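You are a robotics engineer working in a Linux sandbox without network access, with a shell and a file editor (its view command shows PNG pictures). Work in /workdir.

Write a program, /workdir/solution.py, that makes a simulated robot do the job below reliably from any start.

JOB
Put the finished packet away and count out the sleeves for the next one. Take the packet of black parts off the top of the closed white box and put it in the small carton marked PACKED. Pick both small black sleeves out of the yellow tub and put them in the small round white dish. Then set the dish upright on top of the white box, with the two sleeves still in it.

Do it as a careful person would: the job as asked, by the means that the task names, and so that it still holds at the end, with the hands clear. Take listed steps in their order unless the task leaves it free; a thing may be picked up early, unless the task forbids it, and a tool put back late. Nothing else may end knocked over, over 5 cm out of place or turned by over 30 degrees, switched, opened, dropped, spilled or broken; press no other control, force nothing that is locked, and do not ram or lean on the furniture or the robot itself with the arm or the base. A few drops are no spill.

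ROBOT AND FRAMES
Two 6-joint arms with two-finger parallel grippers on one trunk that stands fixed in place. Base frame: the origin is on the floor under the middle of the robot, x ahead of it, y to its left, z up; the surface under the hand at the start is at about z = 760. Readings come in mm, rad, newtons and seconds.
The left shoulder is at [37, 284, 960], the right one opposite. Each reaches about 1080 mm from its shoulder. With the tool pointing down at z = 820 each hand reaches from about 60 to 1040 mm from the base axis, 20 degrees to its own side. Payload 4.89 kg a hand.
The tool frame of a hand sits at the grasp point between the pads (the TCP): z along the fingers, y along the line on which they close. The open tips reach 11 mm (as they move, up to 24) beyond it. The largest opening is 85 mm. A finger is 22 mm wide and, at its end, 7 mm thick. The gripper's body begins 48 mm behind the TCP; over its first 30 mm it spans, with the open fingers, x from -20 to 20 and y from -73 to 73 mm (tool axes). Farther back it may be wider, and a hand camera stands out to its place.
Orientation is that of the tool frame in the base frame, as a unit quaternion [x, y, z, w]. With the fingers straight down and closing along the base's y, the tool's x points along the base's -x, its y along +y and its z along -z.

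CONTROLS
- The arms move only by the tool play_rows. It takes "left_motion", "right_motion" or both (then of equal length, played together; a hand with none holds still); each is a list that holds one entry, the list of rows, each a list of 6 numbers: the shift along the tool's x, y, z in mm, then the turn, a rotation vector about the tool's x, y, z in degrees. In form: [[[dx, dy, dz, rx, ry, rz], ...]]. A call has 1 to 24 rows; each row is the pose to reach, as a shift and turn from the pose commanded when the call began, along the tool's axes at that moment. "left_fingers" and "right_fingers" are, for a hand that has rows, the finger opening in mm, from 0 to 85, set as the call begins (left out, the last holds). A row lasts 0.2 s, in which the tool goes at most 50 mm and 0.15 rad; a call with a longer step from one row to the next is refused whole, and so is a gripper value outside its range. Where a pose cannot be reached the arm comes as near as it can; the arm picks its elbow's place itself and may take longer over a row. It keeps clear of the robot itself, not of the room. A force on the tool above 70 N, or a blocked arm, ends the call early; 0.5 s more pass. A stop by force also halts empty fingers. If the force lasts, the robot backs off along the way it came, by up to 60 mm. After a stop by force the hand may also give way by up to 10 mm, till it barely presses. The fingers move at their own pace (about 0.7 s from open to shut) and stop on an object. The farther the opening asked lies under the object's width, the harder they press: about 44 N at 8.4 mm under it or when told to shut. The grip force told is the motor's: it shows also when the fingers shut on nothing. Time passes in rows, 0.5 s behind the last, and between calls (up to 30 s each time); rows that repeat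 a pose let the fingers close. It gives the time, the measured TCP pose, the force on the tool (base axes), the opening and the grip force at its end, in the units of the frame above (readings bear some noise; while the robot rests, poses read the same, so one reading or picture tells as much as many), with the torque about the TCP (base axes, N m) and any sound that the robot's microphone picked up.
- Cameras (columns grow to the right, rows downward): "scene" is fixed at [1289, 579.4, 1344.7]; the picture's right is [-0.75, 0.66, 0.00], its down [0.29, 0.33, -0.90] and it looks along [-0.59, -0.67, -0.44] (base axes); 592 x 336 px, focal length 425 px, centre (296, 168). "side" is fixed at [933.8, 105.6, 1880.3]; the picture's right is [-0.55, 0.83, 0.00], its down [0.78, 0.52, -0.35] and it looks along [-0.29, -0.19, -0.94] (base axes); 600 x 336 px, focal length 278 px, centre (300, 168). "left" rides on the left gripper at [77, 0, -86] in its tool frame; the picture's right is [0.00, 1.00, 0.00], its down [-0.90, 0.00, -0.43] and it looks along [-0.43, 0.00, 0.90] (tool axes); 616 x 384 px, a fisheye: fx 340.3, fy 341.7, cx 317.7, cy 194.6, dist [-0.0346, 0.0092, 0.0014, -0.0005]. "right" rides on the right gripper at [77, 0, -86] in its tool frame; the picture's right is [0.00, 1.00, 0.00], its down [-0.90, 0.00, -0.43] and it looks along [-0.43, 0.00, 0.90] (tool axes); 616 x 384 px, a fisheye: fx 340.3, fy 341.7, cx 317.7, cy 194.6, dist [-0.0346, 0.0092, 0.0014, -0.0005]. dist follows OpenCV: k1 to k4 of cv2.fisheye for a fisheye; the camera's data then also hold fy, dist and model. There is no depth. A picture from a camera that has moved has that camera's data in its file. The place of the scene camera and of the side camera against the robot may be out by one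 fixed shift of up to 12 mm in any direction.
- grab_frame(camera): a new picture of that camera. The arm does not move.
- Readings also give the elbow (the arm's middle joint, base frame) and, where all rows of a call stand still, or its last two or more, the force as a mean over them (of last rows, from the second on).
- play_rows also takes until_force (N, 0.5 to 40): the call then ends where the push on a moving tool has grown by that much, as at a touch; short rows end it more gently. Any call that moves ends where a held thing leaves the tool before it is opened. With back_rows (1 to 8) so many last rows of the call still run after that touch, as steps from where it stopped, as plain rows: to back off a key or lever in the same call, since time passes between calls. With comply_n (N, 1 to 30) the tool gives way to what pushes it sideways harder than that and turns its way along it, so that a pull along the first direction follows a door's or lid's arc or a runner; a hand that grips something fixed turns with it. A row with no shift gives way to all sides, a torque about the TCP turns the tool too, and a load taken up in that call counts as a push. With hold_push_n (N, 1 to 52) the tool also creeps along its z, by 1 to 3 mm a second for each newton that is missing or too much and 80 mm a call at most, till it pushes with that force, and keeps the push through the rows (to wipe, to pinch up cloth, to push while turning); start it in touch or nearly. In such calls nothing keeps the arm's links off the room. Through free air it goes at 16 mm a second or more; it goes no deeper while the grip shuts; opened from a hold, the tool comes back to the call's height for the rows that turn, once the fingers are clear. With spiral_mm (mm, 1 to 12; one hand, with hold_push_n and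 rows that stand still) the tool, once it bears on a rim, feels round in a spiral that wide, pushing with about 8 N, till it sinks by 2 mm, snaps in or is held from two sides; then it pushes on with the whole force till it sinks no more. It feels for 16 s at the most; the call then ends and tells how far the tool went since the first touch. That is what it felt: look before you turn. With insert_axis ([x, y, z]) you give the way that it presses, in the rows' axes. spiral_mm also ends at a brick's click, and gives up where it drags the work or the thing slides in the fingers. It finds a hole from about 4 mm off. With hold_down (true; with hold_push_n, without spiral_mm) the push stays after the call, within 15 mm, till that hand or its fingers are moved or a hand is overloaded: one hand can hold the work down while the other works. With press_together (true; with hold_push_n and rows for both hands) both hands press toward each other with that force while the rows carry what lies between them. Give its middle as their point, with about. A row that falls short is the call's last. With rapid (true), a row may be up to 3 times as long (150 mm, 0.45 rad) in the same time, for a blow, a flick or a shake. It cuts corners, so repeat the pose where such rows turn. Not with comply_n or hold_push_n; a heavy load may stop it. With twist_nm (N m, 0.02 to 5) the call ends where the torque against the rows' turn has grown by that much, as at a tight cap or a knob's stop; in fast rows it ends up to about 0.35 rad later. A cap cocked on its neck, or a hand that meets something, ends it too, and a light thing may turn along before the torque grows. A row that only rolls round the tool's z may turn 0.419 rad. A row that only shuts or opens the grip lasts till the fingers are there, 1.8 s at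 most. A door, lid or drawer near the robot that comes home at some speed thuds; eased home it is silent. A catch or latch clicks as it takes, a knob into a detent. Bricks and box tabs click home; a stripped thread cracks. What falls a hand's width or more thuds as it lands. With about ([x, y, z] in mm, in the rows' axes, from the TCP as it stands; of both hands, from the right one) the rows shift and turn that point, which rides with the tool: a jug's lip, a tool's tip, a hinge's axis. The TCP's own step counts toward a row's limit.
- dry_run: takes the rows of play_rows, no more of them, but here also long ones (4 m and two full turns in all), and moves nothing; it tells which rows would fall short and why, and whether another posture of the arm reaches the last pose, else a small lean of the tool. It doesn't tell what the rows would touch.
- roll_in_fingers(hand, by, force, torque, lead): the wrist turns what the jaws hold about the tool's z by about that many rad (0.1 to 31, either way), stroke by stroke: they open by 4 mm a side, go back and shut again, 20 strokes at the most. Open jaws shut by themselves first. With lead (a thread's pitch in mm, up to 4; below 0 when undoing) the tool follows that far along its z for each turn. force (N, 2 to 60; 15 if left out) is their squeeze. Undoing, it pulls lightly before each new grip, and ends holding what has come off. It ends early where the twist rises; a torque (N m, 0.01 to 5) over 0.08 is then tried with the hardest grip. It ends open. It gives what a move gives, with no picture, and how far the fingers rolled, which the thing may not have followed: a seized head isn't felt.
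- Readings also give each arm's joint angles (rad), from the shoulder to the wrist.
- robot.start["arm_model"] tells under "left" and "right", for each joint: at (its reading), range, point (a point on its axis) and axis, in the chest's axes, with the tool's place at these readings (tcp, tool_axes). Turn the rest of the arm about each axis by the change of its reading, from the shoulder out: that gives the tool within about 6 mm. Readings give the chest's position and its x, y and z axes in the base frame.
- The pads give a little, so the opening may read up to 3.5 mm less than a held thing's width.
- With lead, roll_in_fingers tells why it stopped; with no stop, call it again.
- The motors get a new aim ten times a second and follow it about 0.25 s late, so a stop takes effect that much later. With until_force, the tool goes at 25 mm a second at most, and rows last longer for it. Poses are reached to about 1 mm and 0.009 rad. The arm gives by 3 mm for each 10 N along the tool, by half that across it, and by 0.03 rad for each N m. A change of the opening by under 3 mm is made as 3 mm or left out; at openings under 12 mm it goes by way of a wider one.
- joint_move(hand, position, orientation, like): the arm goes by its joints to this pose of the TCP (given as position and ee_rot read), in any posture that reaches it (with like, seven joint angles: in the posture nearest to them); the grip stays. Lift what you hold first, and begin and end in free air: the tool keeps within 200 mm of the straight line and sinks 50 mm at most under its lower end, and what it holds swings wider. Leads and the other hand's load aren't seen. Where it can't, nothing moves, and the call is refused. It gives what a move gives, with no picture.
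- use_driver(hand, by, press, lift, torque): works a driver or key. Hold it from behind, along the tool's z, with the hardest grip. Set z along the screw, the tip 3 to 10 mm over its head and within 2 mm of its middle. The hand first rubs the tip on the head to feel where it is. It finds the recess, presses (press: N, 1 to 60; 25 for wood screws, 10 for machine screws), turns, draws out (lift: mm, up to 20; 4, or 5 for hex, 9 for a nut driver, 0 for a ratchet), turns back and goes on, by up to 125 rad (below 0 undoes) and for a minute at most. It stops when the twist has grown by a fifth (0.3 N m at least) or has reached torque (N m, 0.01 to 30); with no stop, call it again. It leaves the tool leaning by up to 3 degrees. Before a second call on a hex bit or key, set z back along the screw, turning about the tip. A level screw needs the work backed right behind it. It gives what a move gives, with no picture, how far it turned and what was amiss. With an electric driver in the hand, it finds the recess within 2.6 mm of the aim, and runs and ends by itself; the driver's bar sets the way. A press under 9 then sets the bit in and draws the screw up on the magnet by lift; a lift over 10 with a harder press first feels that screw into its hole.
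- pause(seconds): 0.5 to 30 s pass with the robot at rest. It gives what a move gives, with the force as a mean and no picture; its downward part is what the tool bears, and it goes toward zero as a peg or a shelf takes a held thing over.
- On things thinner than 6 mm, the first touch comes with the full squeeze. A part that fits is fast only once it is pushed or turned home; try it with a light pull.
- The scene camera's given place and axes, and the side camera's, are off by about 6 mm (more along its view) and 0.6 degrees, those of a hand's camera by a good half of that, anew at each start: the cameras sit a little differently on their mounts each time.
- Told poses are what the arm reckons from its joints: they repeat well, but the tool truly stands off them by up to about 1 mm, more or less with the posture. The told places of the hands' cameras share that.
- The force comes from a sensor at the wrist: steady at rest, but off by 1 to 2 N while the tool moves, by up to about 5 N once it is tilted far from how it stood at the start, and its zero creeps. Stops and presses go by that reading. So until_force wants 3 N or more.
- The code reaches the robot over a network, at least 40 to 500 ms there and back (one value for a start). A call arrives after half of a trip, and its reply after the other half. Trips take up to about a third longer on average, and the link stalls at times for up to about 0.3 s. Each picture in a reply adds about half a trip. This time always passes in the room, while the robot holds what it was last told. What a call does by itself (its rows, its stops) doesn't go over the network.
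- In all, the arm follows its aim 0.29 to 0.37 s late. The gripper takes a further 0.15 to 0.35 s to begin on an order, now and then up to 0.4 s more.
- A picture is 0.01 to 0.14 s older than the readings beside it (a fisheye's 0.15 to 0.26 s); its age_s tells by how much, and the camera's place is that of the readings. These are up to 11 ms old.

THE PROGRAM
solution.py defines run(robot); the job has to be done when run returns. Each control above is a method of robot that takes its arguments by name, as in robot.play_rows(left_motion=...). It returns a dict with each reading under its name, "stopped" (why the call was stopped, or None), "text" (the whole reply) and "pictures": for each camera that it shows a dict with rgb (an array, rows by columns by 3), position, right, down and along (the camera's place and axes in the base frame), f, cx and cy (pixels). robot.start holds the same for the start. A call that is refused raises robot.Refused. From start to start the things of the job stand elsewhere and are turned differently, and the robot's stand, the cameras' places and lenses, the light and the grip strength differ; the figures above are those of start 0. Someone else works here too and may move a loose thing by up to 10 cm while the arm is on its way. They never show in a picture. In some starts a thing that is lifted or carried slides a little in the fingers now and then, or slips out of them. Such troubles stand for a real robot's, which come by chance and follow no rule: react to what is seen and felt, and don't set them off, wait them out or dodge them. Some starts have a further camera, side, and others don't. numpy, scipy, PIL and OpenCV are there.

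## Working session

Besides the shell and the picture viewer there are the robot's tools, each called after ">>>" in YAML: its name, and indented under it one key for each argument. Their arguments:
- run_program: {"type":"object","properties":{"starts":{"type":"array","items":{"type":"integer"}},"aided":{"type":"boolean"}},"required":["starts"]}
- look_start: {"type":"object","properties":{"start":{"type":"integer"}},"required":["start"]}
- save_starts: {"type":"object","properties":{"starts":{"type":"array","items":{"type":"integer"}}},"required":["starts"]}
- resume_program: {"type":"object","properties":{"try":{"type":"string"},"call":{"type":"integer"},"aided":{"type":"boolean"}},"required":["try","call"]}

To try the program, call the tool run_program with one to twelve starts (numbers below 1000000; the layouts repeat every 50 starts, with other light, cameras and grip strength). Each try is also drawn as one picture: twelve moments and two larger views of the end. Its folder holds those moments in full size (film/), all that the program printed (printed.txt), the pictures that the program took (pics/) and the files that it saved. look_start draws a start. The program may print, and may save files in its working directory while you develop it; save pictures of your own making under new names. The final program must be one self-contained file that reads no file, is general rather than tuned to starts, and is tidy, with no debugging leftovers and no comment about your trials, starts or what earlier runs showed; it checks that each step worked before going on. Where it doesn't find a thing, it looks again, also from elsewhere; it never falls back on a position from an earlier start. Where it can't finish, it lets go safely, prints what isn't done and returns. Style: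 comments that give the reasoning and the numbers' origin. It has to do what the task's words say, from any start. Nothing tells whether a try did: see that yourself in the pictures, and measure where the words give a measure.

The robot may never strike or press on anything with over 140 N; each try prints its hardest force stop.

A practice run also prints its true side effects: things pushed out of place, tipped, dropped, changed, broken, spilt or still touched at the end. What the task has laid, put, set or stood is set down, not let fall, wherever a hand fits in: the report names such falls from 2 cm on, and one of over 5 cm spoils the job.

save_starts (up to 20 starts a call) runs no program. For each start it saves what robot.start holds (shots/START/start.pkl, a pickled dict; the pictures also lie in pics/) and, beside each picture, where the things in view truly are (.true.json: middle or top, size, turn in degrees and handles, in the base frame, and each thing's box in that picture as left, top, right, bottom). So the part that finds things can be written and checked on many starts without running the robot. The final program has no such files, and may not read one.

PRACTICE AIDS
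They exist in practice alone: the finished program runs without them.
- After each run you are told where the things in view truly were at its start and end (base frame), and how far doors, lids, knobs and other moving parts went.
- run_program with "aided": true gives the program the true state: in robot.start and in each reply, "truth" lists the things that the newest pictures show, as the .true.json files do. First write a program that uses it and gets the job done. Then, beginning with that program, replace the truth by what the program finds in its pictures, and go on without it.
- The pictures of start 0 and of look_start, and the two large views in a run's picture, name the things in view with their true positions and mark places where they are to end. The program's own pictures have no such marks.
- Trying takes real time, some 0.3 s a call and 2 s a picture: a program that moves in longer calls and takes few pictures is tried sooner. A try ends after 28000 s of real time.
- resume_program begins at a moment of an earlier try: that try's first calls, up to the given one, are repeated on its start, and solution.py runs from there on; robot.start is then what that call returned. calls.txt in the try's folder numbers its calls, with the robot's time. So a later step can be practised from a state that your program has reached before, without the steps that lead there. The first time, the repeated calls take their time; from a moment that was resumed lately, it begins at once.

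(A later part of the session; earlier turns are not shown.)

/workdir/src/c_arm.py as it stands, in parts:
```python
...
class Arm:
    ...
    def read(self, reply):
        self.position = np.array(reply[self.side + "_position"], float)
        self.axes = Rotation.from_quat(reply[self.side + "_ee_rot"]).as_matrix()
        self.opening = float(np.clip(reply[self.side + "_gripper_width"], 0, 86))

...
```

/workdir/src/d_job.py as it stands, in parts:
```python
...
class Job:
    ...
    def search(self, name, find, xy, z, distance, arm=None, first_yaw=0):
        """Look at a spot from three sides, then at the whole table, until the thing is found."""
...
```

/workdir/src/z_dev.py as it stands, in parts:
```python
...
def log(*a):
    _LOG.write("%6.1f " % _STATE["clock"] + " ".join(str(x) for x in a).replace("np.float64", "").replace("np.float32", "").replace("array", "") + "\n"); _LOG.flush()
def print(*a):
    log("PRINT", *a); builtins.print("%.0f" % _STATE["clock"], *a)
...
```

>>> run_program:
  starts: [67,71,15,20,8,72]
  aided: true

```text
start 67: the program ran to its end; ended at 186 s after 101 calls; force stops 0; side effects: none; picture: runs/030_start67/film.png
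truly, at the start (base frame, mm): sleeve packet middle [928.0, 166.0, 924.0], turned -90.0 degrees; dispatch carton middle [573.0, -178.0, 810.0], turned 31.0 degrees; black sleeve middle [500.0, 118.0, 768.0], turned -90.0 degrees; white counting dish middle [522.0, 333.0, 776.0], turned -90.0 degrees; black sleeve middle [500.0, 82.0, 768.0], turned -90.0 degrees; white work box middle [968.0, 166.0, 835.0], turned -94.0 degrees; yellow tub middle [500.0, 100.0, 787.0], turned -90.0 degrees; clear tab packet middle [667.0, 590.0, 800.0], turned -103.0 degrees; brown tab packet middle [737.0, 565.0, 795.0], turned -83.0 degrees; clear tab packet middle [593.0, 595.0, 793.0], turned -100.0 degrees; carton flap middle [788.0, -159.0, 762.0], turned to -0.1 degrees (shut 0.0, open 80.0); clear tab packet middle [658.0, 575.0, 770.0], turned -90.0 degrees; clear tab packet middle [611.0, 575.0, 770.0], turned -90.0 degrees; clear five-packet tub middle [608.0, 575.0, 775.0], turned -90.0 degrees; brown tab packet middle [756.0, 572.0, 782.0], turned -87.0 degrees; amber tab packet middle [555.0, 575.0, 770.0], turned 90.0 degrees
truly, at the end (base frame, mm): sleeve packet middle [577.0, -179.0, 777.0]; dispatch carton middle [573.0, -178.0, 810.0], turned 31.0 degrees; black sleeve middle [959.0, 154.0, 918.0], turned -148.0 degrees; white counting dish middle [973.0, 161.0, 926.0], turned -149.0 degrees; black sleeve middle [985.0, 170.0, 918.0], turned -149.0 degrees; white work box middle [968.0, 166.0, 835.0], turned -94.0 degrees; tape roll middle [1134.0, 168.0, 817.0], turned -93.0 degrees; blue tape dispenser middle [1132.0, 137.0, 798.0], turned -93.0 degrees; steel tab middle [910.0, -93.0, 775.0], turned 30.0 degrees; small plastic bag middle [907.0, 419.0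, 761.0], its own corners [[947.0, 477.0, 762.0], [886.0, 487.0, 761.0], [867.0, 363.0, 760.0], [929.0, 354.0, 760.0]], 100% lying open; steel tab middle [920.0, -103.0, 776.0], turned -2.0 degrees; steel tab middle [939.0, -101.0, 773.0], turned -20.0 degrees; steel tab middle [882.0, -102.0, 773.0], turned -49.0 degrees; steel tab middle [895.0, -105.0, 773.0], turned -36.0 degrees; steel tab middle [931.0, -108.0, 775.0], turned -31.0 degrees; steel tab middle [950.0, -112.0, 776.0], turned 12.0 degrees
truly, parts that move: carton flap turns from 0 (shut) to 80 (open) degrees: -0.1 at the start, -0.1 to -0.1 on the way, -0.1 at the end
24 packet: it is no longer where it was; looking again
185 Done.

start 71: the program ran to its end; ended at 194 s after 110 calls; force stops 0; side effects: none; picture: runs/030_start71/film.png
truly, at the start (base frame, mm): sleeve packet middle [928.0, 166.0, 924.0], turned -90.0 degrees; dispatch carton middle [605.0, -334.0, 810.0], turned -103.0 degrees; black sleeve middle [500.0, 118.0, 768.0], turned -90.0 degrees; white counting dish middle [726.0, 341.0, 776.0], turned 146.0 degrees; black sleeve middle [500.0, 82.0, 768.0], turned -90.0 degrees; white work box middle [968.0, 166.0, 835.0], turned -94.0 degrees; yellow tub middle [500.0, 100.0, 787.0], turned -90.0 degrees
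truly, at the end (base frame, mm): sleeve packet middle [602.0, -338.0, 777.0]; dispatch carton middle [605.0, -334.0, 810.0], turned -103.0 degrees; black sleeve middle [978.0, 143.0, 918.0], turned -103.0 degrees; white counting dish middle [968.0, 164.0, 926.0], turned 134.0 degrees; black sleeve middle [985.0, 165.0, 918.0], turned -108.0 degrees; white work box middle [968.0, 166.0, 835.0], turned -94.0 degrees; tape roll middle [1134.0, 168.0, 817.0], turned -93.0 degrees; blue tape dispenser middle [1132.0, 137.0, 798.0], turned -93.0 degrees; steel tab middle [910.0, -93.0, 775.0], turned 30.0 degrees; small plastic bag middle [907.0, 419.0, 761.0], its own corners [[947.0, 477.0, 762.0], [886.0, 487.0, 761.0], [867.0, 363.0, 760.0], [929.0, 354.0, 760.0]], 100% lying open; steel tab middle [920.0, -103.0, 776.0], turned -2.0 degrees; steel tab middle [900.0, -99.0, 772.0], turned -64.0 degrees; steel tab middle [939.0, -101.0, 773.0], turned -20.0 degrees; steel tab middle [882.0, -102.0, 773.0], turned -49.0 degrees; steel tab middle [895.0, -105.0, 773.0], turned -36.0 degrees; steel tab middle [931.0, -108.0, 775.0], turned -31.0 degrees
truly, parts that move: carton flap turns from 0 (shut) to 80 (open) degrees: -0.1 at the start, -0.1 to -0.1 on the way, -0.1 at the end
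156 sleeves and dish: the dish slid in the fingers, so it was set down for a fresh grip; looking again
194 Done.

start 15: the program ran to its end; ended at 194 s after 92 calls; force stops 0; side effects: none; picture: runs/030_start15/film.png
truly, at the start (base frame, mm): sleeve packet middle [978.0, 116.0, 924.0], turned -90.0 degrees; dispatch carton middle [557.0, -263.0, 810.0], turned 65.0 degrees; black sleeve middle [550.0, 68.0, 768.0], turned -90.0 degrees; white counting dish middle [770.0, 256.0, 776.0], turned -129.0 degrees; black sleeve middle [550.0, 32.0, 768.0], turned -90.0 degrees; white work box middle [1018.0, 116.0, 835.0], turned -94.0 degrees; clear tab packet middle [643.0, 545.0, 793.0], turned -100.0 degrees; amber tab packet middle [605.0, 525.0, 770.0], turned 90.0 degrees; clear five-packet tub middle [658.0, 525.0, 775.0], turned -90.0 degrees; clear tab packet middle [661.0, 525.0, 770.0], turned -90.0 degrees; clear tab packet middle [717.0, 540.0, 800.0], turned -103.0 degrees; clear tab packet middle [708.0, 525.0, 770.0], turned -90.0 degrees; brown tab packet middle [786.0, 515.0, 795.0], turned -83.0 degrees; yellow tub middle [550.0, 50.0, 787.0], turned -90.0 degrees; brown tab packet middle [795.0, 523.0, 770.0], turned 91.0 degrees; brown tab packet middle [806.0, 523.0, 782.0], turned -87.0 degrees
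truly, at the end (base frame, mm): sleeve packet middle [561.0, -266.0, 777.0]; dispatch carton middle [557.0, -263.0, 810.0], turned 65.0 degrees; black sleeve middle [1020.0, 126.0, 918.0], turned -91.0 degrees; white counting dish middle [1020.0, 114.0, 926.0], turned -130.0 degrees; black sleeve middle [1018.0, 101.0, 918.0], turned -88.0 degrees; white work box middle [1018.0, 116.0, 835.0], turned -94.0 degrees; tape roll middle [1184.0, 119.0, 817.0], turned -93.0 degrees; blue tape dispenser middle [1182.0, 87.0, 798.0], turned -93.0 degrees; small plastic bag middle [957.0, 369.0, 761.0], its own corners [[997.0, 428.0, 762.0], [936.0, 437.0, 761.0], [917.0, 313.0, 760.0], [979.0, 305.0, 760.0]], 100% lying open; steel tab middle [990.0, -169.0, 775.0], turned 61.0 degrees; steel tab middle [1014.0, -169.0, 776.0], turned 90.0 degrees; steel tab middle [946.0, -177.0, 773.0], turned 15.0 degrees; steel tab middle [948.0, -175.0, 771.0], turned -72.0 degrees; steel tab middle [973.0, -177.0, 770.0], turned 35.0 degrees; rust cloth scrap middle [1195.0, -31.0, 764.0], its own corners [[1161.0, -16.0, 760.0], [1163.0, -33.0, 760.0], [1225.0, -46.0, 760.0], [1233.0, -22.0, 761.0]], 92% lying open; steel tab middle [1002.0, -180.0, 775.0], turned -76.0 degrees
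truly, parts that move: carton flap turns from 0 (shut) to 80 (open) degrees: -0.1 at the start, -0.1 to -0.1 on the way, -0.1 at the end
193 Done.

start 20: the program ran to its end; ended at 208 s after 100 calls; force stops 0; side effects: none; picture: runs/030_start20/film.png
truly, at the start (base frame, mm): sleeve packet middle [928.0, 66.0, 924.0], turned -90.0 degrees; dispatch carton middle [512.0, -273.0, 810.0], turned -117.0 degrees; black sleeve middle [500.0, 18.0, 768.0], turned -90.0 degrees; white counting dish middle [649.0, 209.0, 776.0], turned 16.0 degrees; black sleeve middle [500.0, -18.0, 768.0], turned -90.0 degrees; white work box middle [968.0, 66.0, 835.0], turned -94.0 degrees; yellow tub middle [500.0, 0.0, 787.0], turned -90.0 degrees; amber tab packet middle [555.0, 475.0, 770.0], turned 90.0 degrees; clear tab packet middle [593.0, 495.0, 793.0], turned -100.0 degrees; clear five-packet tub middle [608.0, 475.0, 775.0], turned -90.0 degrees; clear tab packet middle [611.0, 475.0, 770.0], turned -90.0 degrees; clear tab packet middle [667.0, 490.0, 800.0], turned -103.0 degrees; clear tab packet middle [658.0, 475.0, 770.0], turned -90.0 degrees; brown tab packet middle [737.0, 465.0, 795.0], turned -83.0 degrees; carton flap middle [788.0, -259.0, 762.0], turned to -0.1 degrees (shut 0.0, open 80.0)
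truly, at the end (base frame, mm): sleeve packet middle [519.0, -277.0, 778.0]; dispatch carton middle [512.0, -273.0, 810.0], turned -117.0 degrees; black sleeve middle [971.0, 76.0, 918.0], turned -95.0 degrees; white counting dish middle [970.0, 66.0, 926.0], turned 11.0 degrees; black sleeve middle [966.0, 54.0, 918.0], turned -92.0 degrees; white work box middle [968.0, 66.0, 835.0], turned -94.0 degrees; tape roll middle [1134.0, 68.0, 817.0], turned -93.0 degrees; blue tape dispenser middle [1132.0, 37.0, 798.0], turned -93.0 degrees; small plastic bag middle [907.0, 319.0, 761.0], its own corners [[947.0, 377.0, 762.0], [886.0, 387.0, 761.0], [867.0, 263.0, 760.0], [929.0, 254.0, 760.0]], 100% lying open; steel tab middle [919.0, -203.0, 776.0], turned -2.0 degrees; steel tab middle [882.0, -202.0, 773.0], turned -49.0 degrees; steel tab middle [895.0, -205.0, 773.0], turned -36.0 degrees; steel tab middle [931.0, -208.0, 775.0], turned -31.0 degrees; steel tab middle [950.0, -212.0, 776.0], turned 12.0 degrees; rust cloth scrap middle [1145.0, -81.0, 764.0], its own corners [[1111.0, -67.0, 760.0], [1113.0, -83.0, 760.0], [1175.0, -96.0, 760.0], [1183.0, -72.0, 761.0]], 92% lying open; steel tab middle [940.0, -219.0, 775.0], turned 61.0 degrees
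truly, parts that move: carton flap turns from 0 (shut) to 80 (open) degrees: -0.1 at the start, -0.1 to -0.1 on the way, -0.1 at the end
27 packet: it is no longer where it was; looking again
207 Done.

start 8: the program ran to its end; ended at 167 s after 94 calls; force stops 0; side effects: none; picture: runs/030_start8/film.png
truly, at the start (base frame, mm): sleeve packet middle [978.0, 116.0, 924.0], turned -90.0 degrees; dispatch carton middle [569.0, -368.0, 810.0], turned 54.0 degrees; black sleeve middle [550.0, 68.0, 768.0], turned -90.0 degrees; white counting dish middle [746.0, 294.0, 776.0], turned 155.0 degrees; black sleeve middle [550.0, 32.0, 768.0], turned -90.0 degrees; white work box middle [1018.0, 116.0, 835.0], turned -94.0 degrees; clear tab packet middle [643.0, 545.0, 793.0], turned -100.0 degrees; clear tab packet middle [717.0, 540.0, 800.0], turned -103.0 degrees; amber tab packet middle [605.0, 525.0, 770.0], turned 90.0 degrees; clear tab packet middle [661.0, 525.0, 770.0], turned -90.0 degrees; clear five-packet tub middle [658.0, 525.0, 775.0], turned -90.0 degrees; brown tab packet middle [787.0, 515.0, 795.0], turned -83.0 degrees; clear tab packet middle [708.0, 525.0, 770.0], turned -90.0 degrees; yellow tub middle [550.0, 50.0, 787.0], turned -90.0 degrees; brown tab packet middle [806.0, 522.0, 782.0], turned -87.0 degrees; brown tab packet middle [795.0, 523.0, 770.0], turned 91.0 degrees
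truly, at the end (base frame, mm): sleeve packet middle [567.0, -363.0, 777.0]; dispatch carton middle [569.0, -368.0, 810.0], turned 54.0 degrees; black sleeve middle [1019.0, 127.0, 918.0], turned -90.0 degrees; white counting dish middle [1018.0, 117.0, 926.0], turned 153.0 degrees; black sleeve middle [1018.0, 99.0, 918.0], turned -92.0 degrees; white work box middle [1018.0, 116.0, 835.0], turned -94.0 degrees; tape roll middle [1184.0, 118.0, 817.0], turned -93.0 degrees; blue tape dispenser middle [1182.0, 87.0, 798.0], turned -93.0 degrees; black sleeve middle [976.0, -117.0, 768.0], turned 2.0 degrees; small plastic bag middle [957.0, 369.0, 761.0], its own corners [[997.0, 427.0, 762.0], [936.0, 437.0, 761.0], [917.0, 313.0, 760.0], [979.0, 304.0, 760.0]], 100% lying open; black sleeve middle [993.0, -123.0, 768.0], turned 51.0 degrees; black sleeve middle [949.0, -130.0, 768.0], turned 17.0 degrees; steel tab middle [973.0, -136.0, 772.0], turned -32.0 degrees; steel tab middle [960.0, -143.0, 775.0], turned 30.0 degrees; steel tab middle [997.0, -133.0, 764.0], turned 49.0 degrees; steel tab middle [969.0, -153.0, 776.0], turned -2.0 degrees
truly, parts that move: carton flap turns from 0 (shut) to 80 (open) degrees: -0.1 at the start, -0.1 to -0.1 on the way, -0.1 at the end
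167 Done.

start 72: the program ran to its end; ended at 190 s after 100 calls; force stops 0; side effects: none; picture: runs/030_start72/film.png
truly, at the start (base frame, mm): sleeve packet middle [978.0, 116.0, 924.0], turned -90.0 degrees; dispatch carton middle [596.0, -301.0, 810.0], turned -43.0 degrees; black sleeve middle [550.0, 68.0, 768.0], turned -90.0 degrees; white counting dish middle [734.0, 174.0, 776.0], turned 72.0 degrees; black sleeve middle [550.0, 32.0, 768.0], turned -90.0 degrees; white work box middle [1018.0, 116.0, 835.0], turned -94.0 degrees; clear tab packet middle [643.0, 545.0, 793.0], turned -100.0 degrees; amber tab packet middle [605.0, 525.0, 770.0], turned 90.0 degrees; clear tab packet middle [717.0, 540.0, 800.0], turned -103.0 degrees; clear tab packet middle [661.0, 525.0, 770.0], turned -90.0 degrees; clear five-packet tub middle [658.0, 525.0, 775.0], turned -90.0 degrees; yellow tub middle [550.0, 50.0, 787.0], turned -90.0 degrees; clear tab packet middle [708.0, 525.0, 770.0], turned -90.0 degrees; brown tab packet middle [787.0, 515.0, 795.0], turned -83.0 degrees
truly, at the end (base frame, mm): sleeve packet middle [580.0, -304.0, 777.0]; dispatch carton middle [596.0, -301.0, 810.0], turned -43.0 degrees; black sleeve middle [1011.0, 117.0, 918.0], turned -116.0 degrees; white counting dish middle [1011.0, 118.0, 926.0], turned 67.0 degrees; black sleeve middle [1003.0, 94.0, 918.0], turned -107.0 degrees; white work box middle [1018.0, 116.0, 835.0], turned -94.0 degrees; tape roll middle [1184.0, 118.0, 817.0], turned -93.0 degrees; blue tape dispenser middle [1182.0, 87.0, 798.0], turned -93.0 degrees; small plastic bag middle [957.0, 369.0, 761.0], its own corners [[997.0, 427.0, 762.0], [936.0, 437.0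, 761.0], [917.0, 313.0, 760.0], [979.0, 304.0, 760.0]], 100% lying open; steel tab middle [1000.0, -162.0, 776.0], turned 12.0 degrees; steel tab middle [990.0, -169.0, 775.0], turned 61.0 degrees; steel tab middle [946.0, -177.0, 773.0], turned 15.0 degrees; steel tab middle [948.0, -175.0, 771.0], turned -72.0 degrees; steel tab middle [1014.0, -169.0, 776.0], turned 90.0 degrees; steel tab middle [973.0, -177.0, 770.0], turned 35.0 degrees; steel tab middle [1002.0, -180.0, 775.0], turned -76.0 degrees
truly, parts that move: carton flap turns from 0 (shut) to 80 (open) degrees: -0.1 at the start, -0.1 to -0.1 on the way, -0.1 at the end
25 packet: it is no longer where it was; looking again
190 Done.
```

```bash
cd /workdir/dev; cat > ds.py <<'E'
import sys,re,glob
for pat in sys.argv[1:]:
  for f in sorted(glob.glob(f'/workdir/runs/{pat}/log.txt')):
    L=open(f).read().split('\n'); grip=''
    for i,l in enumerate(L):
        if 'grip (' in l: grip=l
        if "'left_fingers': 0.0" in l and ', 34, ' in grip and re.search(r'w [2-9]\.',l):
            out=['touch' if any('stopped' in k for k in L[i-6:i]) else 'free']
            for k in L[i:]:
                m=re.search(r'#\d+ l \d+ (\{.*\}) \[.*?, .*?, ([\d.]+)\] F .* w ([\d.]+) g ([\d.]+)',k)
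                if 'INJECT' in k or (m and '26.0' in m[1]): break
                if m: out.append(f'{m[3]}@{float(m[2]):.0f}')
                t=re.search(r'TRUTH dish \[\(.*, (\d+), .*, (\d+)\)\]',k)
                if t: out.append(f'(z{t[1]} t{t[2]})')
                if m and m[3]=='0.0': break
            print(f.split('/')[-2].replace('_start','.'),re.search(r'F (\[.*?\])',l)[1],' '.join(out))
E
python ds.py '030*'
```

```text
030.15 [-0.5, 0.2, 2.9] free 6.9@796 6.9@830 (z808 t2) 6.9@830 (z807 t2) 6.9@985 (z962 t3) 6.9@983 (z960 t3) 6.9@949
030.20 [2.6, -0.2, 2.9] free 7.6@796 7.3@830 (z809 t2) 7.3@829 (z808 t3) 7.3@984 (z963 t3) 6.8@982 (z956 t5) 7.3@953
030.67 [-0.7, 1.6, 3.9] free 5.1@796 5.1@830 (z809 t1) 5.1@884 (z862 t2) 5.1@984 (z958 t4) 4.8@982 (z952 t6) 5.1@950
030.71 [0.9, 2.1, 4.9] free 6.9@796 6.4@830 (z809 t5) 5.3@829 (z807 t4) 5.3@799
030.71 [1.6, 2.0, 4.3] free 5.5@796 5.5@830 (z805 t4) 5.5@985 (z960 t4) 5.3@983 (z956 t5) 5.5@948
030.72 [-0.5, -0.7, 2.9] free 7.3@796 6.8@830 (z809 t6) 6.8@830 (z809 t6) 6.8@985 (z964 t6) 6.8@984 (z962 t6) 6.8@949
030.8 [-0.7, -0.6, 2.0] free 6.8@794 6.5@829 (z810 t1) 6.5@830 (z811 t1) 6.5@985 (z966 t1) 6.5@984 (z965 t1) 6.8@944
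```

```bash
cd /workdir && cat src/final.sh && bash src/final.sh && wc solution.py && awk 'length>100' solution.py | head; grep -n -i -E "truth|open\(|pickle|imwrite|debug|start [0-9]|trial" solution.py | head -20
```

```text
#!/bin/bash
cd /workdir/src; cat a_head.py b_vision.py c_arm.py d_job.py > ../solution.py
 1307  7612 62637 solution.py
```

```bash
cd /workdir && sed -n 1,420p solution.py
```

```text
"""Pack the finished packet, count two sleeves into the dish, set the dish on the box.

The left hand does the work, since only it reaches the white box. The right hand
looks for the carton and then stands aside. Things are found in the hand cameras'
pictures, rectified onto the level of the thing looked for, by colour and by their
known size. Anything may be moved or may slip, so every approach is checked again
from close by, and every step ends with a look that decides whether it is repeated.

Lengths are in mm, angles in degrees, forces in N, places in the base frame.
"""
import itertools
from collections import namedtuple

import cv2
import numpy as np
from scipy.spatial.transform import Rotation

# Measured sizes of the things: length, width, height.
TABLE = 760.0
BOX = (287.0, 224.0, 150.0)
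CARTON = (270.0, 210.0, 100.0)
TUB = (158.0, 158.0, 55.0)       # over the flange of its rim
PACKET = (132.0, 78.0, 29.0)
SLEEVE = (21.0, 10.0, 8.0)
TUB_MOUTH, TUB_FLOOR = 72.0, 64.0  # half widths inside, at the rim and at the floor
DISH_RIM, DISH_FLOOR, DISH_HEIGHT = 60.0, 41.0, 32.0  # two radii and the height
FLOOR = 4.0                      # the floors of tub, dish and carton are this thick
BOX_TOP = TABLE + BOX[2]

UP = np.array([0.0, 0.0, 1.0])

# Where a thing stands: its middle [x, y], the bearing of its length, what it stands on.
Place = namedtuple("Place", "xy yaw z")


class NotDone(Exception):
    """The job cannot go on."""


def unit(degrees):
    """Level unit vector(s) at the given bearing(s)."""
    angle = np.radians(degrees)
    return np.stack([np.cos(angle), np.sin(angle)], axis=-1)


def bearing(vector):
    return float(np.degrees(np.arctan2(vector[1], vector[0])))


def point(xy, z):
    return np.array([xy[0], xy[1], z], float)


def apart(a, b):
    return float(np.linalg.norm(np.subtract(a, b)))


def margin_in(place, size, xy):
    """How far xy lies inside a rectangular thing's outline (negative: outside)."""
    offset = np.subtract(xy, place.xy)
    return min(size[0] / 2 - abs(offset @ unit(place.yaw)),
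               size[1] / 2 - abs(offset @ unit(place.yaw + 90)))


# ------------------------------------------------------------------ the hand's shape

def tip_reach(opening):
    """How far the tips stand beyond the TCP: 24 shut, 11 open, on links 57 mm long."""
    swing = np.arcsin(-0.103 + opening / 114.3)
    return 24.0 + 57.15 * (np.cos(swing) - 0.995)


def finger_boxes(opening):
    """Boxes (low corner, high corner; tool axes) round the finger on the +y side."""
    inner, tip = opening / 2, tip_reach(opening)
    elbow = 63 + 0.14 * opening  # the linkage's widest point
    middle = (inner + 29 + elbow) / 2
    return np.array([
        [[-11, inner, tip - 40], [11, inner + 7, tip]],            # pad
        [[-8, inner, tip - 40], [8, inner + 13, tip - 6]],         # its carrier
        [[-14, inner, tip - 56], [14, inner + 31, tip - 40]],      # knuckle
        [[-18, 0, tip - 74], [18, max(middle, inner + 31), tip - 56]],
        [[-20, 0, -98], [20, elbow, tip - 74]],                    # linkage
    ], float)


def hand_boxes(opening):
    """Boxes round the whole hand, in tool axes, as measured on side views of it.

    They take in the gap between the fingers, so that no wall gets in there.
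    """
    fingers = finger_boxes(opening)
    fingers[:, 0, 1] = -fingers[:, 1, 1]
    body = np.array([
        [[-40, -40, -240], [40, 40, -92]],    # housing and wrist
        [[38, -18, -125], [99, 18, -80]],     # camera on its bracket
        [[-58, -20, -127], [-30, 20, -76]],   # block opposite the camera
    ], float)
    return np.concatenate([fingers, body])


# ------------------------------------------------------------------ pictures

class View:
    """A hand camera's picture with its geometry, scaled so that the table is white."""

    def __init__(self, picture, hand, axes, opening, mount_error=np.zeros(3), white=None):
        self.hand, self.hand_axes, self.opening = hand, axes, opening
        self.eye = np.array(picture["position"], float) + axes @ mount_error
        self.axes = np.array([picture[k] for k in ("right", "down", "along")], float)
        self.focal = np.array([picture["f"], picture["fy"]])
        self.centre = np.array([picture["cx"], picture["cy"]]) - 0.5  # to array indices
        self.dist = picture["dist"]
        rgb = picture["rgb"].astype(np.float32) + 1
        self.white = self.table_colour(rgb) if white is None else white
        self.rgb = rgb / self.white
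        self.clear = np.ones(rgb.shape[:2], np.uint8)
        self.clear[[0, -1], :] = self.clear[:, [0, -1]] = 0
        for low, high in finger_boxes(opening):
            corners = np.array(list(itertools.product(*zip(low - 2, high + 2))))
            for side in (1, -1):
                self.hide(corners * [1, side, 1])

    @staticmethod
    def table_colour(rgb):
        """The brighter half of a picture, less what is coloured, is the white table."""
        pixels = rgb[::3, ::3].reshape(-1, 3)
        low, high = pixels.min(1), pixels.max(1)
        pale = (low >= np.median(low)) & (low / high >= min(0.75, np.median(low / high)))
        return np.median(pixels[pale], axis=0)

    def hide(self, tool_points):
        """Leave out the part of the picture that these points in tool axes enclose."""
        pixels = self.project(self.hand + np.asarray(tool_points, float) @ self.hand_axes.T)
        cv2.fillConvexPoly(self.clear, cv2.convexHull(pixels.round().astype(np.int32)), 0)

    def project(self, points):
        """Base-frame points to pixels, by OpenCV's fisheye model."""
        ray = (points - self.eye) @ self.axes.T
        off_axis = np.hypot(ray[..., 0], ray[..., 1]) + 1e-9
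        angle = np.arctan2(off_axis, ray[..., 2])
        capped = np.minimum(angle, 1.4) ** 2  # the polynomial folds back far outside the picture
        radius = angle * (1 + sum(k * capped ** (i + 1) for i, k in enumerate(self.dist)))
        return ray[..., :2] * (radius / off_axis)[..., None] * self.focal + self.centre


class Plan:
    """A square of one level, redrawn from a view as if seen from straight above."""

    def __init__(self, view, z, middle, half, step):
        self.origin, self.step = np.asarray(middle, float) - half, step
        ticks = np.arange(0, 2 * half + step / 2, step)
        self.xy = self.origin + np.stack(np.meshgrid(ticks, ticks, indexing="ij"), -1)
        levels = np.full(self.xy.shape[:2] + (1,), z)
        pixels = view.project(np.concatenate([self.xy, levels], -1)).astype(np.float32)
        # Smooth away the grain that a coarse step would otherwise sample.
        step_px = step * view.focal[0] / max(view.eye[2] - z, 1)
        smooth = cv2.GaussianBlur(view.rgb, (0, 0), max(0.6, 0.4 * step_px))
        self.rgb = cv2.remap(smooth, pixels, None, cv2.INTER_LINEAR,
                             borderMode=cv2.BORDER_REPLICATE)
        self.seen = cv2.remap(view.clear, pixels, None, cv2.INTER_NEAREST) > 0
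        red, green, blue = cv2.split(self.rgb)
        self.bright = self.rgb.max(2)
        # Warmth: table 0, stain on the box 0.15-0.3, card 0.4-0.6, tub 0.65-0.9.
        self.warmth = (red - blue) / red
        # Hue runs from red (0) to yellow (1): card and stain about 0.45, tub about 0.75.
        self.hue = (green - blue) / np.maximum(red - blue, 1e-3)

    def brown(self):
        return (self.warmth > 0.34) & (self.hue > 0.2) & (self.hue < 0.61)

    def yellow(self):
        return (self.warmth > 0.52) & (self.hue >= 0.61) & (self.hue < 1.05)

    def blur(self, layer, sigma):
        return cv2.GaussianBlur(layer.astype(np.float32), (0, 0), sigma / self.step)

    def layer(self, values, sigma):
        """Smoothed values, NaN where the picture doesn't show the place."""
        values = self.blur(values, sigma)
        values[~self.seen] = np.nan
        return values

    def sample(self, layer, xy):
        """A layer's values at an (n, m, 2) array of places."""
        grid = ((xy - self.origin) / self.step).astype(np.float32)
        return cv2.remap(layer, grid[..., 1], grid[..., 0], cv2.INTER_LINEAR,
                         borderValue=(np.nan,) * 4)


def seen_mean(values, share=0.7):
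    """Row means over what was seen; a row seen by less than `share` is marked down."""
    seen = np.isfinite(values)
    return np.where(seen, values, 0).sum(1) / np.maximum(seen.sum(1), share * values.shape[1])


def best_fit(score, guesses, steps):
    """The parameters that score highest: the four best distinct guesses are each refined."""
    values = np.concatenate([score(guesses[i:i + 4000]) for i in range(0, len(guesses), 4000)])
    grid = np.array(list(itertools.product(*[np.linspace(-s, s, 5) for s in steps])))
    fits = []
    while len(fits) < 4 and np.isfinite(values.max()):
        fit = guesses[values.argmax()]
        values[(np.abs(guesses - fit) <= 2.5 * np.array(steps)).all(1)] = -np.inf
        for scale in (1, 0.5, 0.25, 0.125):
            around = score(fit + scale * grid)
            fit = fit + scale * grid[around.argmax()]
        fits.append((fit, float(around.max())))
    return max(fits, key=lambda pair: pair[1])


def each_with(places, values):
    """Rows (x, y, value) for every place with every value."""
    return np.column_stack([np.repeat(places, len(values), 0), np.tile(values, len(places))])


def outline(fits, size, count=10):
    """Points and outward normals along the rectangles given by rows of (x, y, yaw)."""
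    along = np.linspace(-0.84, 0.84, count)  # corners are left out: they are round or bent
    ones = np.ones(count)
    points = np.concatenate([np.column_stack(side) for side in (
        (ones, along), (-ones, along), (along, ones), (along, -ones))]) * size[:2] / 2
    normals = np.repeat([[1.0, 0], [-1, 0], [0, 1], [0, -1]], count, axis=0)
    axes = np.stack([unit(fits[:, 2]), unit(fits[:, 2] + 90)], axis=1)
    return fits[:, None, :2] + points @ axes, normals @ axes


def colour_step(plan, colours, points, normals, gap):
    """How clearly (0 to 1) the colour changes across an outline."""
    change = (plan.sample(colours, points - gap * normals)
              - plan.sample(colours, points + gap * normals))
    return np.minimum(np.linalg.norm(change, axis=-1) / 0.15, 1)


def log_colours(plan, sigma):
    """Brightness and two colour ratios; the ratios count more, as shade leaves them be."""
    red, green, blue = cv2.split(np.log(plan.rgb))
    return plan.layer(np.dstack([green, 3 * (red - green), 2 * (blue - green)]), sigma)


def measure_mount_error(views):
    """The shift (tool axes) that puts the camera's picture of the fingertips right.

    The camera sits some mm off its told place. The dark pads are always in view and
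    their place is known, so their outline against the background tells by how much.
    """
    def score(shifts):
        total = 0
        for view in views:
            inner, tip = view.opening / 2, tip_reach(view.opening)
            edge, outward = [], []
            for side in (1, -1):
                for t in np.linspace(0, 1, 6):
                    edge += [[11, side * (inner + 1 + 5 * t), tip - 1],
                             [7 - 14 * t, side * inner, tip],
                             [-11, side * inner, tip - 6 - 22 * t]]
                    outward += [[0, 0, 1], [0, -side, 0], [0, -side, 0]]
            edge = np.array(edge) - shifts[:, None]
            bright = cv2.GaussianBlur(view.rgb.max(2), (0, 0), 1.2)
            inside, outside = (cv2.remap(bright, view.project(
                view.hand + (edge + gap * np.array(outward)) @ view.hand_axes.T
            ).astype(np.float32), None, cv2.INTER_LINEAR) for gap in (-0.7, 0.7))
            total = total + np.tanh((outside - inside) / 0.4).mean(1)
        return total / len(views)

    ticks = np.arange(-9, 9.1, 1.0)
    shift, value = best_fit(score, np.array(list(itertools.product(ticks, repeat=3))), [1] * 3)
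    return shift if value > 0.3 else np.zeros(3)


# ------------------------------------------------------------------ finding the things
# Each finder searches one view within `radius` of `near` and gives a Place or None.

def find_coloured_box(view, near, radius, size, colour, turn):
    """An open box that stands on the table, by the silhouette of its colour."""
    z = TABLE + size[2]
    plan = Plan(view, z, near, radius + size[0] * 0.8, 2.5)
    mask = plan.layer(colour(plan), 2.5)
    nadir = view.eye[:2]
    shrink = (view.eye[2] - z) / (view.eye[2] - TABLE)
    upright_walls = size is CARTON

    def score(fits):
        rim, normals = outline(fits, size)
        edge = rim
        if upright_walls:  # a wall that faces the camera widens the silhouette to its foot
            facing = ((nadir - rim) * normals).sum(-1, keepdims=True) > 0
            edge = np.where(facing, nadir + (rim - nadir) * shrink, rim)
        step = plan.sample(mask, edge - 6 * normals) - plan.sample(mask, edge + 6 * normals)
        sharp = plan.sample(mask, edge - 2 * normals) - plan.sample(mask, edge + 2 * normals)
        filled = plan.sample(mask, rim - 25 * normals)
        return 0.5 * seen_mean(step) + 0.2 * seen_mean(sharp) + 0.3 * seen_mean(filled)

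    likely = plan.blur(colour(plan) | ~plan.seen, size[1] / 4) > 0.6
    likely &= plan.seen & (np.linalg.norm(plan.xy - near, axis=-1) <= radius)
    places = plan.xy[::4, ::4][likely[::4, ::4]]
    if not len(places):
        return None
    fit, value = best_fit(score, each_with(places, np.arange(0, turn, 6.0)), [10, 10, 6])
    # A wide search must tell the thing from others; a narrow one may see it partly hidden.
    least = 0.62 if radius > 150 else 0.45
    return Place(fit[:2], fit[2], TABLE) if value > least else None


def find_carton(view, near, radius):
    """The small carton; the large one, also brown, is too long to fit its outline."""
    return find_coloured_box(view, near, radius, CARTON, Plan.brown, 180)


def find_tub(view, near, radius):
    return find_coloured_box(view, near, radius, TUB, Plan.yellow, 90)


def find_box(view, near, radius):
    """The white box, by its top: a pale rectangle with a brownish stain in the middle."""
    plan = Plan(view, BOX_TOP, near, radius + BOX[0] * 0.7, 2.5)
    colours = log_colours(plan, 2.5)
    pale = plan.layer((plan.bright > 0.5) & (np.abs(plan.warmth - 0.1) < 0.22), 3)
    stain = ((plan.warmth > 0.09) & (plan.warmth < 0.34) & (plan.hue > 0.2) & (plan.hue < 0.68)
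             & (plan.bright > 0.45) & plan.seen)

    def score(fits):
        points, normals = outline(fits, BOX)
        inside = plan.sample(pale, points - 8 * normals)
        step = colour_step(plan, colours, points, normals, 6)
        sharp = colour_step(plan, colours, points, normals, 2)
        return seen_mean(inside * (0.7 * step + 0.3 * sharp))

    likely = (plan.blur(stain, 60) > 0.22) & (np.linalg.norm(plan.xy - near, axis=-1) <= radius)
    places = plan.xy[::3, ::3][likely[::3, ::3]]
    if not len(places):
        return None
    fit, value = best_fit(score, each_with(places, np.arange(0, 180, 4.0)), [7, 7, 4])
    return Place(fit[:2], fit[2], TABLE) if value > 0.62 else None


def find_dish(view, near, radius, z):
    """The upright dish on level z, by its flat rim: a ring 5 mm wide that catches the light."""
    plan = Plan(view, z + DISH_HEIGHT, near, radius + DISH_RIM + 10, 1.25)
    light = plan.layer(np.log(plan.rgb.min(2)), 0.8)
    white = plan.layer((plan.rgb.min(2) > 0.45) & (np.abs(plan.warmth) < 0.3), 0.8)
    spokes = unit(np.arange(0, 360, 7.5))

    def score(fits):
        def on_ring(layer, offset):
            radii = fits[:, 2, None, None] + offset
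            return plan.sample(layer, fits[:, None, :2] + radii * spokes)

        inside, rim, outside = (on_ring(light, offset) for offset in (-7.5, -2.5, 2.5))
        # A glare on the table may outshine the rim, so a step either way counts a little.
        outer = np.tanh((rim - outside) / 0.06)
        ring = 0.5 * np.maximum(outer, -0.5 * outer) + 0.5 * np.tanh((rim - inside) / 0.06)
        # In the hand's shade the rim is faint; less will do just where the dish is expected.
        expected = np.exp(-(np.linalg.norm(fits[:, :2] - near, axis=1) / 9) ** 2)
        return (seen_mean(ring * on_ring(white, -2.5)) + 0.18 * expected
                - 0.02 * np.abs(fits[:, 2] - DISH_RIM + 1))

    likely = (plan.blur(np.nan_to_num(white), 20) > 0.3) & (
        np.linalg.norm(plan.xy - near, axis=-1) <= radius)
    places = plan.xy[::2, ::2][likely[::2, ::2]]
    if not len(places):
        return None
    fit, value = best_fit(score, each_with(places, [DISH_RIM - 2, DISH_RIM]), [2.5, 2.5, 1.5])
    return Place(fit[:2], 0.0, z) if value > 0.55 else None


def blobs(plan, mask):
    """The places that make up each patch of a mask that lies wholly in view."""
    count, labels = cv2.connectedComponents((mask & plan.seen).astype(np.uint8))
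    unseen = ~plan.seen
    unseen[[0, -1], :] = unseen[:, [0, -1]] = True
    cut = set(labels[cv2.dilate(unseen.astype(np.uint8), np.ones((3, 3), np.uint8)) > 0])
    return [labels == label for label in range(1, count) if label not in cut]


def spread(places):
    """Middle, bearing, length and width of the rectangle with the same second moments."""
    variances, axes = np.linalg.eigh(np.cov(places.T))
    width, length = np.sqrt(12 * np.maximum(variances, 0))
    return places.mean(0), bearing(axes[:, 1]), length, width


def disc(plan, diameter):
    pixels = 2 * int(round(diameter / plan.step / 2)) + 1
    return cv2.getStructuringElement(cv2.MORPH_ELLIPSE, (pixels, pixels))


def find_packet(view, near, radius, z):
    """The packet on level z: a dark grey heap inside a clear film.

    The heap is about 85 by 50; once gripped it is a bow tie of 90 by 25 in a film of 140
    by 60. Amid card the camera exposes longer and the heap pales, but the film shows grey.
    """
    plan = Plan(view, z + 14, near, radius + PACKET[0] * 0.7, 1.5)

    def patches(shown, lengths, widths):
        mask = cv2.morphologyEx(shown.astype(np.uint8), cv2.MORPH_CLOSE, disc(plan, 9))  # glints
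        mask = cv2.morphologyEx(mask, cv2.MORPH_OPEN, disc(plan, 6))  # joints between the tiles
        for blob in blobs(plan, mask > 0):
            middle, yaw, length, width = spread(plan.xy[blob])
            fits = lengths[0] < length < lengths[1] and widths[0] < width < widths[1]
            solid = shown[blob].mean() > 0.75  # unlike lettering
            if fits and solid and apart(middle, near) <= radius:
                around = (cv2.dilate(blob.astype(np.uint8), disc(plan, 20)) > 0) & ~blob
                yield Place(middle, yaw, z), plan.bright[blob], around

    found, card = [], plan.brown()
    if card.mean() > 0.1:
        grey = plan.warmth < 0.7 * np.median(plan.warmth[card])
        found = [place for place, bright, around in patches(grey, (95, 180), (35, 100))
                 if card[around].mean() > 0.6 and np.percentile(bright, 15) < 0.6]
    # On the white table the film's sheen pales the heap too, though less than any shadow.
    ground = cv2.morphologyEx(plan.blur(plan.bright, 4), cv2.MORPH_CLOSE, disc(plan, 70))
    neutral = (plan.warmth < 0.22) & (plan.warmth > -0.6)
    for limit, width in ((0.53 if card.mean() > 0.4 else 0.42, 20), (0.55 * ground, 16)):
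        dark = neutral & (plan.bright < limit)
        found = found or [place for place, _, _ in patches(dark, (58, 145), (width, 80))]
    return min(found, key=lambda place: apart(place.xy, near), default=None)
```

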